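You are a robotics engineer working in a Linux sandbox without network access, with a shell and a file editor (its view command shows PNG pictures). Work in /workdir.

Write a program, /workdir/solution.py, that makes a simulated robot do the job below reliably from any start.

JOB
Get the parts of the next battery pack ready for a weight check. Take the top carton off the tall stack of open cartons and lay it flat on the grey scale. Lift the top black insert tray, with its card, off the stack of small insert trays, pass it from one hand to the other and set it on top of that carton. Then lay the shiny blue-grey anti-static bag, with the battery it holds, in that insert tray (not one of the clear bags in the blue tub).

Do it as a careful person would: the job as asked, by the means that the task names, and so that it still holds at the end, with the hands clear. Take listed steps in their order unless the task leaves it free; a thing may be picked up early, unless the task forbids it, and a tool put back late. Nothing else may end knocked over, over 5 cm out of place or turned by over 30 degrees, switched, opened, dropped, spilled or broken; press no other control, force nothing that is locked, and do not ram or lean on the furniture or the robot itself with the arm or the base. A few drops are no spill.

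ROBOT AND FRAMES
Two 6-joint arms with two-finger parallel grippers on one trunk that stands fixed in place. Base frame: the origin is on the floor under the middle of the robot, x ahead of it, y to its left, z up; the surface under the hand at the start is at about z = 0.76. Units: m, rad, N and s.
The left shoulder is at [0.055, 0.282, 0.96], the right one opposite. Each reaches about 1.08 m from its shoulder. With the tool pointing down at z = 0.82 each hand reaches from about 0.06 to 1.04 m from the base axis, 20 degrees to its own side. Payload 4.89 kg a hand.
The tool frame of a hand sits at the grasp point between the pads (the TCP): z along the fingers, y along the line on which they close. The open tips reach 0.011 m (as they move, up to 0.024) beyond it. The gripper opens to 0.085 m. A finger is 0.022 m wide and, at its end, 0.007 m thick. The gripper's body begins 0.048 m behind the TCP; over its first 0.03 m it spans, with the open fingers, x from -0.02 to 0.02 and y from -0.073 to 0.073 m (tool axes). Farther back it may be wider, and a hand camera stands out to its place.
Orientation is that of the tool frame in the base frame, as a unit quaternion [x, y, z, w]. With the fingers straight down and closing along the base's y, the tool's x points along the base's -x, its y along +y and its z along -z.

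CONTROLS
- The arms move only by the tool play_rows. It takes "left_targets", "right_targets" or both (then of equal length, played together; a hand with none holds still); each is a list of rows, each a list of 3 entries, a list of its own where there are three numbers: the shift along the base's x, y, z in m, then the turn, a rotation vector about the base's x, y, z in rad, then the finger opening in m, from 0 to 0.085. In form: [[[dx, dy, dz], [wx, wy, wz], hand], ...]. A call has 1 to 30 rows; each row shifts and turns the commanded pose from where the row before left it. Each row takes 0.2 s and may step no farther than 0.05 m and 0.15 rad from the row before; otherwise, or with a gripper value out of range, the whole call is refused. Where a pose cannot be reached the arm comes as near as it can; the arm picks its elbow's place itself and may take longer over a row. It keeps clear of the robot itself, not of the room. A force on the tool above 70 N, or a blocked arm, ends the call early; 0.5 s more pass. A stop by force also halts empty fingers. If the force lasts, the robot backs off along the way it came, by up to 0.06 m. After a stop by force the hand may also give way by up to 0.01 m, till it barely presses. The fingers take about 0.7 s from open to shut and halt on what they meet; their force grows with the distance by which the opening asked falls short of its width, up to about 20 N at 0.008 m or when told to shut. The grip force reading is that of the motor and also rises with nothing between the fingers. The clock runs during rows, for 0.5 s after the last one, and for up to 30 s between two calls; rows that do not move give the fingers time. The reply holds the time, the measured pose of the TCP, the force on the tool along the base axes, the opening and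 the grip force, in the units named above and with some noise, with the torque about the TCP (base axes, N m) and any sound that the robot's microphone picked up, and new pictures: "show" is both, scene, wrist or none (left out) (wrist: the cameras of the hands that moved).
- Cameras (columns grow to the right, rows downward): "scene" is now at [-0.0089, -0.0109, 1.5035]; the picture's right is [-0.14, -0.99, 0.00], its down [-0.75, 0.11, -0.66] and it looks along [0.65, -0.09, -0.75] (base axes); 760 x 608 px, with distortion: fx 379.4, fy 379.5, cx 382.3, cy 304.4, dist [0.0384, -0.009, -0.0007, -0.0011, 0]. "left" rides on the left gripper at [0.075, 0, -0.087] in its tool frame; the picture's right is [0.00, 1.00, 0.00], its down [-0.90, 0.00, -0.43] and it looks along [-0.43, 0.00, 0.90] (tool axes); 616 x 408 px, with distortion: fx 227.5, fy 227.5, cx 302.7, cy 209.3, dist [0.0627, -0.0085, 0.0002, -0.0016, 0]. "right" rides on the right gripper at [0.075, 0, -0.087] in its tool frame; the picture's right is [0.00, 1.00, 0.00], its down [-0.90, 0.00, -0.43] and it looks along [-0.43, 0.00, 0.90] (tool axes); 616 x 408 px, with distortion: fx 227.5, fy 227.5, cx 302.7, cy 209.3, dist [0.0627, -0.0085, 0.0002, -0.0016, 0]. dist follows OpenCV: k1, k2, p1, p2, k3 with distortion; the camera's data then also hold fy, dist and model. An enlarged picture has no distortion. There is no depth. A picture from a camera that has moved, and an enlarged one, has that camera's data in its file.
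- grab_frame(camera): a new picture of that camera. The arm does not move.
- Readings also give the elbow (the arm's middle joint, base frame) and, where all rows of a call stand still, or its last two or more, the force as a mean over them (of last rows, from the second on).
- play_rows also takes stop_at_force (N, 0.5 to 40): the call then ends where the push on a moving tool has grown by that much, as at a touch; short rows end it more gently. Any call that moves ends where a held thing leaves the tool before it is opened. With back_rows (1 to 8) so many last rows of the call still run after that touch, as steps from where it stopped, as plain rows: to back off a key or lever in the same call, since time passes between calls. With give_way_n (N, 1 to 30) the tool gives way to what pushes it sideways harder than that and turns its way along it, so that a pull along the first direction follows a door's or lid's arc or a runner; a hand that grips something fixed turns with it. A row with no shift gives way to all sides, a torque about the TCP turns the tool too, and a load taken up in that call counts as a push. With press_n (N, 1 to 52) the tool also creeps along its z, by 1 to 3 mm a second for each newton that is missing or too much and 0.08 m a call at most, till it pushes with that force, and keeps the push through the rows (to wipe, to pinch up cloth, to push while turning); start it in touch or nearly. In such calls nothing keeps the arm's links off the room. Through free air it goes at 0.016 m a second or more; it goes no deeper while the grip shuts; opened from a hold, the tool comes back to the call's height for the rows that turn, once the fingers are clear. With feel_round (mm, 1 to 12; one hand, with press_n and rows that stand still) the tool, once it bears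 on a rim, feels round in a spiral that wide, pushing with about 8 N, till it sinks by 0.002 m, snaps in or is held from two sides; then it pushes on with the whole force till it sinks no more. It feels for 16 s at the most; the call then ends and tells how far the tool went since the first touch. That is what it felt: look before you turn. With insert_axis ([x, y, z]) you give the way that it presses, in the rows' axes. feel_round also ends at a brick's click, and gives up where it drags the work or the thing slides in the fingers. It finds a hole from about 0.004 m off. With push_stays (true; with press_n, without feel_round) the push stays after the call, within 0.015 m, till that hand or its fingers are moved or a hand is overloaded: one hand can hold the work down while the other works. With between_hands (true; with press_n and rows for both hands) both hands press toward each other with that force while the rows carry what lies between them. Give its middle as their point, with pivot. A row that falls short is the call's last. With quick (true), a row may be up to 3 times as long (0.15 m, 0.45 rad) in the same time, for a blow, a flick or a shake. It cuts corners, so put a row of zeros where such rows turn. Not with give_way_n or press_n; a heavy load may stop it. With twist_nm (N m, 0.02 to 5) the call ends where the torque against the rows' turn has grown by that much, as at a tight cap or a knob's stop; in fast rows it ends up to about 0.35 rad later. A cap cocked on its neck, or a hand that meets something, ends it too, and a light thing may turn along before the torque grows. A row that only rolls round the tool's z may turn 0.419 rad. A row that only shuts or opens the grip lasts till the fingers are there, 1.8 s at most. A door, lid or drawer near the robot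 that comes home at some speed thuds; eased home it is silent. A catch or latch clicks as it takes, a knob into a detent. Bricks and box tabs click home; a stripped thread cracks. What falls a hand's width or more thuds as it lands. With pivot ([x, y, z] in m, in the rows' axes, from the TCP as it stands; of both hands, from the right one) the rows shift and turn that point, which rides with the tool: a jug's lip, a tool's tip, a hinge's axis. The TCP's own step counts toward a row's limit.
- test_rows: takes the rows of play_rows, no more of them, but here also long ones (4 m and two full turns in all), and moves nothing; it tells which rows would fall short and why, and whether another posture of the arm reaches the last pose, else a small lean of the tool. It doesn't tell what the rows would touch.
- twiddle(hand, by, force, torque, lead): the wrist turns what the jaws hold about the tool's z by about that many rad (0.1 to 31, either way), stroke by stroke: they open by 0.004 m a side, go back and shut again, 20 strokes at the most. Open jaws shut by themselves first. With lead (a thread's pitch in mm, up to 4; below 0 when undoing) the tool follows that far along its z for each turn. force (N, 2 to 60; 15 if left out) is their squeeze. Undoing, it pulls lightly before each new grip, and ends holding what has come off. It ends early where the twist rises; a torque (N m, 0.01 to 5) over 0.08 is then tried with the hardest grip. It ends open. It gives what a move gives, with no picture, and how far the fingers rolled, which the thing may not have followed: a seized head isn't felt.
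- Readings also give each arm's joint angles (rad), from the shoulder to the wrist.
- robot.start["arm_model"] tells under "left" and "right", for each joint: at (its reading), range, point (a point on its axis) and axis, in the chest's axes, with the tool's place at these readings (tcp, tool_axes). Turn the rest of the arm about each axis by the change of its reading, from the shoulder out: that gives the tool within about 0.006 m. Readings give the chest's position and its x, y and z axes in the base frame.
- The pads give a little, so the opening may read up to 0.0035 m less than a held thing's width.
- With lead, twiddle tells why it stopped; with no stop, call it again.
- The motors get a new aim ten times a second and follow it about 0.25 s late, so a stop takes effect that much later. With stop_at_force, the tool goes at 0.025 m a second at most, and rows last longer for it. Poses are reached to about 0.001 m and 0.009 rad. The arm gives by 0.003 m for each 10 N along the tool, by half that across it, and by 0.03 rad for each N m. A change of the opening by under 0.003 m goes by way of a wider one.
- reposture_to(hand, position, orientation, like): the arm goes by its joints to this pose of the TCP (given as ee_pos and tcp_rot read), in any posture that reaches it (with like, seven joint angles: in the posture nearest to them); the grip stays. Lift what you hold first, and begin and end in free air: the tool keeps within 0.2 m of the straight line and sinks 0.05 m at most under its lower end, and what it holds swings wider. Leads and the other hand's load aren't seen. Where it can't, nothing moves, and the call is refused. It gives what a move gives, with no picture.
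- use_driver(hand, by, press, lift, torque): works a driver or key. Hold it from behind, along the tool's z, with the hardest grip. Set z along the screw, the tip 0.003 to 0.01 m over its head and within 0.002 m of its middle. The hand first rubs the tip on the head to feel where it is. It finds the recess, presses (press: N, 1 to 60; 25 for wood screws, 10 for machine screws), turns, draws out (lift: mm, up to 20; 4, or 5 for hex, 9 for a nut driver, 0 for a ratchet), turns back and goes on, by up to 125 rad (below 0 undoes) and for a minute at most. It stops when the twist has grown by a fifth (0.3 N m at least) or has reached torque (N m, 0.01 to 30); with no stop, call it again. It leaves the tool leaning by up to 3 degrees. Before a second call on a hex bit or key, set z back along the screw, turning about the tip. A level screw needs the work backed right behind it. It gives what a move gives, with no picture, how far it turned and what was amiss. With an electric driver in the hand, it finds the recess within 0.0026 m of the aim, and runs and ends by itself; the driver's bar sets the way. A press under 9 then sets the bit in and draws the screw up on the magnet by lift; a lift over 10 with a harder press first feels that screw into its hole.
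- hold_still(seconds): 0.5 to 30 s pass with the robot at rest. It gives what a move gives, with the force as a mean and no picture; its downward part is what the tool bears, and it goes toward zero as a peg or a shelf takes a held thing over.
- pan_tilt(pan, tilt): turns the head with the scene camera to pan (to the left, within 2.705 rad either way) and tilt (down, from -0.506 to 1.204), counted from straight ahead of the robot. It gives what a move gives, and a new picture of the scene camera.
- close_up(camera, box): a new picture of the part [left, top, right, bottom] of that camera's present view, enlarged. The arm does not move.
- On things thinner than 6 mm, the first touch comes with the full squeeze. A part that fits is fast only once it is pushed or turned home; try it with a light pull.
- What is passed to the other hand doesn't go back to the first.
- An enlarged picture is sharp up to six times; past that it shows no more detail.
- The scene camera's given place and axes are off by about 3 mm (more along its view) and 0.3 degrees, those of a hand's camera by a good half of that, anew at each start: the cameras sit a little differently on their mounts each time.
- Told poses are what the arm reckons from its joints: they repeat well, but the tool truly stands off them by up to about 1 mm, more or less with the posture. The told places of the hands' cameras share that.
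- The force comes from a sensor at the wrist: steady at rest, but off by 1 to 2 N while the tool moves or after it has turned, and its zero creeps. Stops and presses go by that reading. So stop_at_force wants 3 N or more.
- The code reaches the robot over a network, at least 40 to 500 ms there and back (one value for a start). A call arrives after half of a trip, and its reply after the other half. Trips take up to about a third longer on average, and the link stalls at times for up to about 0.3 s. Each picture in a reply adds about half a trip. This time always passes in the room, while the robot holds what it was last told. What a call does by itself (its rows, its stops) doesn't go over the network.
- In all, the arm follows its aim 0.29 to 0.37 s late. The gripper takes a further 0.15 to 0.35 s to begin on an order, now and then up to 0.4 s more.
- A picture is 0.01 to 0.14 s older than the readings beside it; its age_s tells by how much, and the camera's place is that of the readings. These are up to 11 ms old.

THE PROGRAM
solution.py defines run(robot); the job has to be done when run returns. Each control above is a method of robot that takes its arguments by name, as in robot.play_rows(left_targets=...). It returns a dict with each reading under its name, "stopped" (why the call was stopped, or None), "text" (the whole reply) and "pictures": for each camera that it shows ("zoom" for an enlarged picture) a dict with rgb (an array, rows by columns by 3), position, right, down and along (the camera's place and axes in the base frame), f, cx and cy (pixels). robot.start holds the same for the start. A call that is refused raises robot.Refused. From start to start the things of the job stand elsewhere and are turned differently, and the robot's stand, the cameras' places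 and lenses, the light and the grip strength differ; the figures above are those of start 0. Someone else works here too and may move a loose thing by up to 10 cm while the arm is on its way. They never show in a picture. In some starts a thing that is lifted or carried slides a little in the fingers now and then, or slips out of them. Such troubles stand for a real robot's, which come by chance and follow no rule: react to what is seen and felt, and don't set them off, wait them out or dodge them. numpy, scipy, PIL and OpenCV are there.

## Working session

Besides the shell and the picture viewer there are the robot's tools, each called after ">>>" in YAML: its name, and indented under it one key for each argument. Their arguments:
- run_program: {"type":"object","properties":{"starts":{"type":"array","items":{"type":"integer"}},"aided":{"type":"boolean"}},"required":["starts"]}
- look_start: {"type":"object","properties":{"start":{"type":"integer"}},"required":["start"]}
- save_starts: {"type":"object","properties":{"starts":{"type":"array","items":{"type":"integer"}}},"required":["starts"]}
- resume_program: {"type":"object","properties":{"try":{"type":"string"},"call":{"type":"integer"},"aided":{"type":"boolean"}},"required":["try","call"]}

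Start 0 reads:
clock: 0.0
left_ee_pos: [0.4919, 0.2689, 1.2099]
left_tcp_rot: [-0.001, 1.0, 0.0, 0.0]
left_wrist_force: [0.0, 0.0, 0.0]
left_ft_torque: [0.0, 0.0, 0.0]
left_grip_width: 0.0852
left_grip_force: 0.1
left_joint angles: [0.038, -0.113, 0.0, 1.506, 1.391, 1.571, 0.04]
left_elbow: [0.0111, 0.4149, 1.382]
right_ee_pos: [0.5862, -0.2071, 1.1275]
right_tcp_rot: [0.0, 1.0, 0.0, 0.001]
right_wrist_force: [0.0, 0.0, 0.0]
right_ft_torque: [0.0, 0.0, 0.0]
right_grip_width: 0.0852
right_grip_force: 0.1
right_joint angles: [0.147, 0.141, 0.0, 1.459, 1.6, 1.571, 0.147]
right_elbow: [0.118, -0.404, 1.381]
chest position: [0.0002, -0.0001, 0.96]
chest axes: [[1.0, -0.0002, 0.0], [0.0002, 1.0, 0.0], [0.0, 0.0, 1.0]]
head pan, tilt: [-0.14, 0.855]
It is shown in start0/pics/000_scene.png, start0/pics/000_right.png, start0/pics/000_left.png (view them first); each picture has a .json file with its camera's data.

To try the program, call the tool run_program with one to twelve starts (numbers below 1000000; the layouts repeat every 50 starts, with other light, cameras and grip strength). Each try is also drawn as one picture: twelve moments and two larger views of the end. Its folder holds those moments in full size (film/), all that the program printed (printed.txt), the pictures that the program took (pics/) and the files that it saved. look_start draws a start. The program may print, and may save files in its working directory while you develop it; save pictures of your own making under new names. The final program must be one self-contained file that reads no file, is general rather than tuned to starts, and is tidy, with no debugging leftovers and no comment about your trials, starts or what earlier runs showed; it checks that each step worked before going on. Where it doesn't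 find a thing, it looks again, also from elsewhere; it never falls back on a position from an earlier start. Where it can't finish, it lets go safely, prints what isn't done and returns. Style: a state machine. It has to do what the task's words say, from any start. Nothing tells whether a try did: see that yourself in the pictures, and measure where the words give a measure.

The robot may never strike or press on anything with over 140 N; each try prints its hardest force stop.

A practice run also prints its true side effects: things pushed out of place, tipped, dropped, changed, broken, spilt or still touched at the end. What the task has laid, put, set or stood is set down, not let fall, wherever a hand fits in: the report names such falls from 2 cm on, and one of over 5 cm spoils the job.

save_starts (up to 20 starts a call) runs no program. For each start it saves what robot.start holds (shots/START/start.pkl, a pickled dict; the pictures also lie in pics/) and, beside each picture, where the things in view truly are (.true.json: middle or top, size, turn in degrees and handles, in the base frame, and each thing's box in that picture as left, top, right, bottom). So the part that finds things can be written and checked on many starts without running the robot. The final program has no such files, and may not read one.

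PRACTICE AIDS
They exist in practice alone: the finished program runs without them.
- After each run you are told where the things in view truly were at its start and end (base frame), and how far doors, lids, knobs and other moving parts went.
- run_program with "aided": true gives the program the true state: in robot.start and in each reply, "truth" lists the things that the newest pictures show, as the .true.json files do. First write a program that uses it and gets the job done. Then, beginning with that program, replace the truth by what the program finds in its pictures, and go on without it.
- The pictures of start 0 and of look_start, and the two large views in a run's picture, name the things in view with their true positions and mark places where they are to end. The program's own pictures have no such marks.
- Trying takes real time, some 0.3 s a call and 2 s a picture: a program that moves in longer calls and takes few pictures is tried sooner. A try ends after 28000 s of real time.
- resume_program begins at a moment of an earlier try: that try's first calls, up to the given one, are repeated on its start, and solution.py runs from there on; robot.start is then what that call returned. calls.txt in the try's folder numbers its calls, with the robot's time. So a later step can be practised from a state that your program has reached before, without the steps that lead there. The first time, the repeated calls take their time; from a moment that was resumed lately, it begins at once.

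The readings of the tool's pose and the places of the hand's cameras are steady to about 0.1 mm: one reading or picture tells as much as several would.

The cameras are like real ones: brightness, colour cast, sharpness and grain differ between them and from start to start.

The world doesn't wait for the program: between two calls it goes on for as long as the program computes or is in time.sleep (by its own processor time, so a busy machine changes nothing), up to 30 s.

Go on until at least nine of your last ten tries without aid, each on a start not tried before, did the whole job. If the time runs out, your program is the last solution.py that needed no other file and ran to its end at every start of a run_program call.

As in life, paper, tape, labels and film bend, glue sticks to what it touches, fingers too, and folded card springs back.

```bash
cd /workdir && ls -laR . | head -50 && cat start0/pics/*.json && nproc && free -g && python3 -c "import cv2, scipy, numpy; print(cv2.__version__, scipy.__version__, numpy.__version__)"; pip list 2>/dev/null | head -80
```

```text
.:
total 16
drwxr-xr-x  4 agent agent 4096 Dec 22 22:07 .
drwxr-xr-x 22 root  root  4096 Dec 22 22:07 ..
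drwxr-xr-x  2 agent agent 4096 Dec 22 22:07 pics
drwxr-xr-x  3 agent agent 4096 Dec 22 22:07 start0

./pics:
total 8
drwxr-xr-x 2 agent agent 4096 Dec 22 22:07 .
drwxr-xr-x 4 agent agent 4096 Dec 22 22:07 ..

./start0:
total 12
drwxr-xr-x 3 agent agent 4096 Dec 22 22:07 .
drwxr-xr-x 4 agent agent 4096 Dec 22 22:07 ..
drwxr-xr-x 2 agent agent 4096 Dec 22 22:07 pics

./start0/pics:
total 1404
drwxr-xr-x 2 agent agent   4096 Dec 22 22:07 .
drwxr-xr-x 3 agent agent   4096 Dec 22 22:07 ..
-rw-r--r-- 1 agent agent    271 Jan  1  1970 000_left.json
-rw-r--r-- 1 agent agent 396562 Jan  1  1970 000_left.png
-rw-r--r-- 1 agent agent    277 Jan  1  1970 000_right.json
-rw-r--r-- 1 agent agent 352663 Jan  1  1970 000_right.png
-rw-r--r-- 1 agent agent    280 Jan  1  1970 000_scene.json
-rw-r--r-- 1 agent agent 661849 Jan  1  1970 000_scene.png
{"position": [0.4161, 0.2686, 1.2968], "right": [-0.002, 1.0, -0.0009], "down": [0.9026, 0.0022, 0.4305], "along": [0.4305, 0.0, -0.9026], "f": 227.5, "cx": 302.7, "cy": 209.3, "fy": 227.5, "dist": [0.0627, -0.0085, 0.0002, -0.0016, 0], "model": "radial", "age_s": 0.049}{"position": [0.5103, -0.2077, 1.2154], "right": [0.0002, 1.0, -0.0001], "down": [0.9023, -0.0001, 0.4311], "along": [0.4311, -0.0003, -0.9023], "f": 227.5, "cx": 302.7, "cy": 209.3, "fy": 227.5, "dist": [0.0627, -0.0085, 0.0002, -0.0016, 0], "model": "radial", "age_s": 0.023}{"position": [-0.0089, -0.0109, 1.5035], "right": [-0.1394, -0.9902, 0.0], "down": [-0.7469, 0.1052, -0.6566], "along": [0.6502, -0.0915, -0.7543], "f": 379.4, "cx": 382.3, "cy": 304.4, "fy": 379.5, "dist": [0.0384, -0.009, -0.0007, -0.0011, 0], "model": "radial", "age_s": 0.029}2
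               total        used        free      shared  buff/cache   available
Mem:               3           0           3           0           0           3
Swap:              0           0           0
4.12.0 1.16.1 2.3.5
```

View /workdir/start0/pics/000_scene.png

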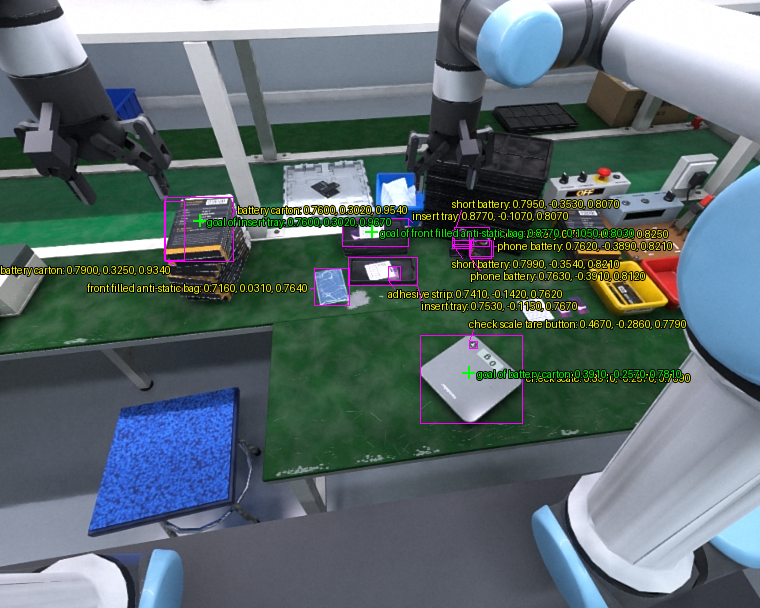

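View /workdir/start0/pics/000_right.png

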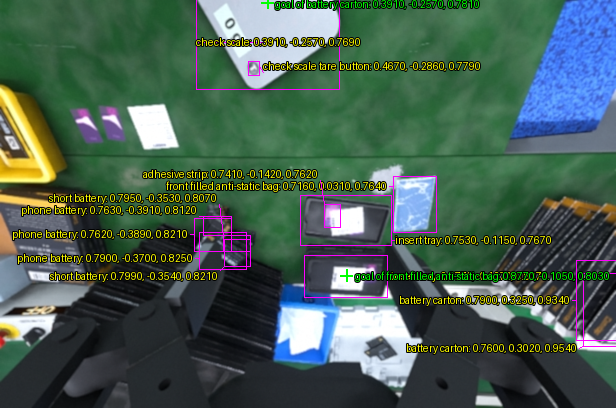

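View /workdir/start0/pics/000_left.png

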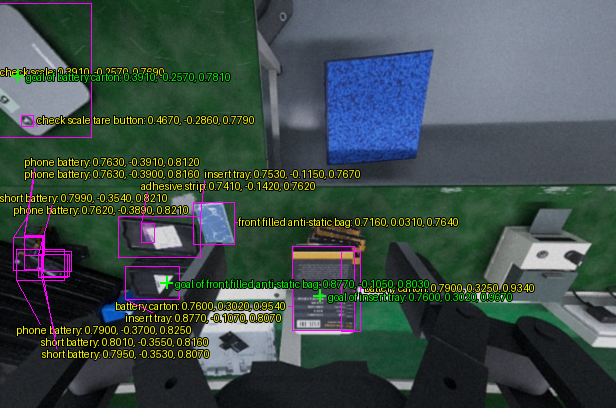

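>>> save_starts:
  starts: [0,1,2,3,4,5,6,7,8,9,10,11,12,13,14,15,16,17,18,19]

```text
shots/0: start.pkl, pics/000_scene.true.json, pics/000_right.true.json, pics/000_left.true.json
shots/1: start.pkl, pics/000_scene.true.json, pics/000_right.true.json, pics/000_left.true.json
shots/2: start.pkl, pics/000_scene.true.json, pics/000_right.true.json, pics/000_left.true.json
shots/3: start.pkl, pics/000_scene.true.json, pics/000_right.true.json, pics/000_left.true.json
shots/4: start.pkl, pics/000_scene.true.json, pics/000_right.true.json, pics/000_left.true.json
shots/5: start.pkl, pics/000_scene.true.json, pics/000_right.true.json, pics/000_left.true.json
shots/6: start.pkl, pics/000_scene.true.json, pics/000_right.true.json, pics/000_left.true.json
shots/7: start.pkl, pics/000_scene.true.json, pics/000_right.true.json, pics/000_left.true.json
shots/8: start.pkl, pics/000_scene.true.json, pics/000_right.true.json, pics/000_left.true.json
shots/9: start.pkl, pics/000_scene.true.json, pics/000_right.true.json, pics/000_left.true.json
shots/10: start.pkl, pics/000_scene.true.json, pics/000_right.true.json, pics/000_left.true.json
shots/11: start.pkl, pics/000_scene.true.json, pics/000_right.true.json, pics/000_left.true.json
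shots/12: start.pkl, pics/000_scene.true.json, pics/000_right.true.json, pics/000_left.true.json
shots/13: start.pkl, pics/000_scene.true.json, pics/000_right.true.json, pics/000_left.true.json
shots/14: start.pkl, pics/000_scene.true.json, pics/000_right.true.json, pics/000_left.true.json
shots/15: start.pkl, pics/000_scene.true.json, pics/000_right.true.json, pics/000_left.true.json
shots/16: start.pkl, pics/000_scene.true.json, pics/000_right.true.json, pics/000_left.true.json
shots/17: start.pkl, pics/000_scene.true.json, pics/000_right.true.json, pics/000_left.true.json
shots/18: start.pkl, pics/000_scene.true.json, pics/000_right.true.json, pics/000_left.true.json
shots/19: start.pkl, pics/000_scene.true.json, pics/000_right.true.json, pics/000_left.true.json
```

```bash
cd /workdir && ls shots/0 shots/0/pics && cat shots/0/pics/000_scene.true.json && python3 -c "
import pickle
d=pickle.load(open('shots/0/start.pkl','rb'))
for k,v in d.items():
    if k=='pictures':
        for c,p in v.items(): print(c,{a:(b if a!='rgb' else b.shape) for a,b in p.items()})
    else: print(k,v)
"
```

```text
shots/0:
pics
start.pkl

shots/0/pics:
000_left.json
000_left.png
000_left.true.json
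000_right.json
000_right.png
000_right.true.json
000_scene.json
000_scene.png
000_scene.true.json
{"time_s": 0.0, "things": [{"name": "battery carton", "centre": [0.76, 0.302, 0.954], "size": [0.109, 0.198, 0.02], "yaw": -90.0, "tilt": 0, "foot_top_z": [0.944, 0.964], "box": [165, 197, 233, 261]}, {"name": "check scale", "centre": [0.391, -0.257, 0.769], "size": [0.16, 0.17, 0.018], "yaw": 29.0, "tilt": 0, "foot_top_z": [0.76, 0.778], "box": [420, 335, 522, 423]}, {"name": "insert tray", "centre": [0.877, -0.107, 0.807], "size": [0.187, 0.1, 0.014], "yaw": -94.0, "tilt": 0, "foot_top_z": [0.8, 0.814], "box": [342, 218, 408, 246]}, {"name": "front filled anti-static bag", "centre": [0.716, 0.031, 0.764], "corners": [[0.784, 0.0, 0.763], [0.776, 0.075, 0.761], [0.652, 0.062, 0.762], [0.66, -0.013, 0.762]], "top_z": 0.77, "box": [314, 268, 349, 305]}, {"name": "insert", "top": [0.877, -0.105, 0.803], "size": [0.166, 0.083], "yaw": -94.0}, {"name": "check scale tare button", "centre": [0.467, -0.286, 0.779], "handles": [[0.467, -0.286, 0.781]], "moves": "slides", "axis": [0.0, 0.0, -1.0], "now": -0.0, "shut_open": [0.0, 0.002], "box": [469, 341, 477, 348]}, {"name": "phone battery", "centre": [0.762, -0.389, 0.821], "size": [0.088, 0.037, 0.005], "yaw": 142.0, "tilt": 0, "foot_top_z": [0.819, 0.823], "box": [469, 233, 493, 256]}, {"name": "phone battery", "centre": [0.79, -0.37, 0.825], "size": [0.088, 0.037, 0.005], "yaw": -134.0, "tilt": 0, "foot_top_z": [0.823, 0.828], "box": [454, 227, 489, 246]}, {"name": "short battery", "centre": [0.799, -0.354, 0.821], "size": [0.058, 0.038, 0.005], "yaw": -126.0, "tilt": 0, "foot_top_z": [0.819, 0.823], "box": [452, 230, 473, 244]}, {"name": "adhesive strip", "centre": [0.741, -0.142, 0.762], "corners": [[0.769, -0.128, 0.762], [0.714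, -0.126, 0.762], [0.712, -0.156, 0.762], [0.768, -0.158, 0.762]], "top_z": 0.762, "own_corners": [[0.714, -0.126, 0.762], [0.712, -0.156, 0.762], [0.768, -0.158, 0.762], [0.769, -0.128, 0.762]], "lies_open": 1.0, "box": [388, 266, 400, 280]}, {"name": "phone battery", "centre": [0.763, -0.39, 0.816], "size": [0.088, 0.037, 0.005], "yaw": 145.0, "tilt": 0, "foot_top_z": [0.814, 0.819]}, {"name": "short battery", "centre": [0.801, -0.355, 0.816], "size": [0.058, 0.038, 0.005], "yaw": -126.0, "tilt": 0, "foot_top_z": [0.814, 0.819]}, {"name": "phone battery", "centre": [0.763, -0.391, 0.812], "size": [0.088, 0.037, 0.005], "yaw": 146.0, "tilt": 0, "foot_top_z": [0.809, 0.814], "box": [470, 240, 491, 258]}, {"name": "battery carton", "centre": [0.79, 0.325, 0.934], "size": [0.109, 0.198, 0.02], "yaw": -88.0, "tilt": 0, "foot_top_z": [0.923, 0.944], "box": [164, 201, 184, 260]}, {"name": "short battery", "centre": [0.795, -0.353, 0.807], "size": [0.058, 0.038, 0.005], "yaw": -120.0, "tilt": 0, "foot_top_z": [0.805, 0.809], "box": [452, 240, 471, 248]}, {"name": "insert tray", "centre": [0.753, -0.115, 0.767], "size": [0.187, 0.1, 0.014], "yaw": -98.0, "tilt": 0, "foot_top_z": [0.76, 0.773], "box": [348, 257, 417, 285]}]}stopped None
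text clock: 0.0
left_ee_pos: [0.4919, 0.2689, 1.2099]
left_tcp_rot: [-0.001, 1.0, 0.0, 0.0]
left_wrist_force: [0.0, 0.0, 0.0]
left_ft_torque: [0.0, 0.0, 0.0]
left_grip_width: 0.0852
left_grip_force: 0.1
left_joint angles: [0.038, -0.113, 0.0, 1.506, 1.391, 1.571, 0.04]
left_elbow: [0.0111, 0.4149, 1.382]
right_ee_pos: [0.5862, -0.2071, 1.1275]
right_tcp_rot: [0.0, 1.0, 0.0, 0.001]
right_wrist_force: [0.0, 0.0, 0.0]
right_ft_torque: [0.0, 0.0, 0.0]
right_grip_width: 0.0852
right_grip_force: 0.1
right_joint angles: [0.147, 0.141, 0.0, 1.459, 1.6, 1.571, 0.147]
right_elbow: [0.118, -0.404, 1.381]
chest position: [0.0002, -0.0001, 0.96]
chest axes: [[1.0, -0.0002, 0.0], [0.0002, 1.0, 0.0], [0.0, 0.0, 1.0]]
head pan, tilt: [-0.14, 0.855]
clock 0.0
left_ee_pos [0.4919, 0.2689, 1.2099]
left_tcp_rot [-0.001, 1.0, 0.0, 0.0]
left_wrist_force [0.0, 0.0, 0.0]
left_ft_torque [0.0, 0.0, 0.0]
left_grip_width 0.0852
left_grip_force 0.1
left_joint angles [0.038, -0.113, 0.0, 1.506, 1.391, 1.571, 0.04]
left_elbow [0.0111, 0.4149, 1.382]
right_ee_pos [0.5862, -0.2071, 1.1275]
right_tcp_rot [0.0, 1.0, 0.0, 0.001]
right_wrist_force [0.0, 0.0, 0.0]
right_ft_torque [0.0, 0.0, 0.0]
right_grip_width 0.0852
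right_grip_force 0.1
right_joint angles [0.147, 0.141, 0.0, 1.459, 1.6, 1.571, 0.147]
right_elbow [0.118, -0.404, 1.381]
chest position [0.0002, -0.0001, 0.96]
chest axes [[1.0, -0.0002, 0.0], [0.0002, 1.0, 0.0], [0.0, 0.0, 1.0]]
head pan, tilt [-0.14, 0.855]
scene {'position': array([-0.0089, -0.0109,  1.5035]), 'right': array([-0.1394, -0.9902,  0.    ]), 'down': array([-0.7469,  0.1052, -0.6566]), 'along': array([ 0.6502, -0.0915, -0.7543]), 'f': 379.4, 'cx': 382.3, 'cy': 304.4, 'fy': 379.5, 'dist': array([ 0.0384, -0.009 , -0.0007, -0.0011,  0.    ]), 'model': 'radial', 'age_s': 0.029, 'rgb': (608, 760, 3)}
right {'position': array([ 0.5103, -0.2077,  1.2154]), 'right': array([ 2.e-04,  1.e+00, -1.e-04]), 'down': array([ 9.023e-01, -1.000e-04,  4.311e-01]), 'along': array([ 4.311e-01, -3.000e-04, -9.023e-01]), 'f': 227.5, 'cx': 302.7, 'cy': 209.3, 'fy': 227.5, 'dist': array([ 0.0627, -0.0085,  0.0002, -0.0016,  0.    ]), 'model': 'radial', 'age_s': 0.023, 'rgb': (408, 616, 3)}
left {'position': array([0.4161, 0.2686, 1.2968]), 'right': array([-2.e-03,  1.e+00, -9.e-04]), 'down': array([0.9026, 0.0022, 0.4305]), 'along': array([ 0.4305,  0.    , -0.9026]), 'f': 227.5, 'cx': 302.7, 'cy': 209.3, 'fy': 227.5, 'dist': array([ 0.0627, -0.0085,  0.0002, -0.0016,  0.    ]), 'model': 'radial', 'age_s': 0.049, 'rgb': (408, 616, 3)}
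arm_model {'left': {'at': [0.03892, -0.11414, 0.0, 1.50552, 1.39173, 1.57027, 0.04049], 'range': [[-2.96706, 2.96706], [-1.65806, 1.95477], [0.0, 0.0], [0.03491, 2.86234], [-1.15192, 4.76475], [-2.96706, 2.96706], [-3.05433, 3.05433]], 'point': [[0.06, 0.42, 0.0], [0.0546, 0.2821, 0.0], [0.0546, 0.2821, 0.0], [0.0114, 0.4149, 0.4222], [0.3968, 0.3999, 0.4922], [0.3919, 0.273, 0.4922], [0.4918, 0.269, 0.3922]], 'axis': [[0.0, 0.0, -1.0], [0.0389, 0.9992, 0.0], [0.0, 0.0, 0.0], [0.0389, 0.9992, 0.0], [-0.0389, -0.9992, 0.0], [0.9992, -0.0389, 0.0002], [-0.0002, 0.0005, 1.0]], 'slides': [False, False, False, False, False, False, False], 'tcp': [0.4918, 0.269, 0.2501], 'tool_axes': [[-1.0, -0.0016, -0.0002], [-0.0016, 1.0, -0.0005], [0.0002, -0.0005, -1.0]]}, 'right': {'at': [0.14626, 0.1405, 0.0, 1.45944, 1.60099, 1.57062, 0.14678], 'range': [[-2.96706, 2.96706], [-1.65806, 1.95477], [0.0, 0.0], [0.03491, 2.86234], [-1.15192, 4.76475], [-2.96706, 2.96706], [-3.05433, 3.05433]], 'point': [[0.06, -0.42, 0.0], [0.0399, -0.2835, 0.0], [0.0399, -0.2835, 0.0], [0.1179, -0.4044, 0.4208], [0.5055, -0.3473, 0.4094], [0.487, -0.2217, 0.4094], [0.5861, -0.207, 0.3095]], 'axis': [[0.0, 0.0, 1.0], [-0.1457, 0.9893, 0.0], [0.0, 0.0, 0.0], [-0.1457, 0.9893, 0.0], [0.1457, -0.9893, 0.0], [-0.9893, -0.1457, -0.001], [0.001, 0.0004, -1.0]], 'slides': [False, False, False, False, False, False, False], 'tcp': [0.5862, -0.207, 0.1674], 'tool_axes': [[-1.0, 0.0005, -0.001], [0.0005, 1.0, 0.0004], [0.001, 0.0004, -1.0]]}}
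```

>>> save_starts:
  starts: [20,21,22,23,24,25,26,27,28,29]

```text
shots/20: start.pkl, pics/000_scene.true.json, pics/000_right.true.json, pics/000_left.true.json
shots/21: start.pkl, pics/000_scene.true.json, pics/000_right.true.json, pics/000_left.true.json
shots/22: start.pkl, pics/000_scene.true.json, pics/000_right.true.json, pics/000_left.true.json
shots/23: start.pkl, pics/000_scene.true.json, pics/000_right.true.json, pics/000_left.true.json
shots/24: start.pkl, pics/000_scene.true.json, pics/000_right.true.json, pics/000_left.true.json
shots/25: start.pkl, pics/000_scene.true.json, pics/000_right.true.json, pics/000_left.true.json
shots/26: start.pkl, pics/000_scene.true.json, pics/000_right.true.json, pics/000_left.true.json
shots/27: start.pkl, pics/000_scene.true.json, pics/000_right.true.json, pics/000_left.true.json
shots/28: start.pkl, pics/000_scene.true.json, pics/000_right.true.json, pics/000_left.true.json
shots/29: start.pkl, pics/000_scene.true.json, pics/000_right.true.json, pics/000_left.true.json
```

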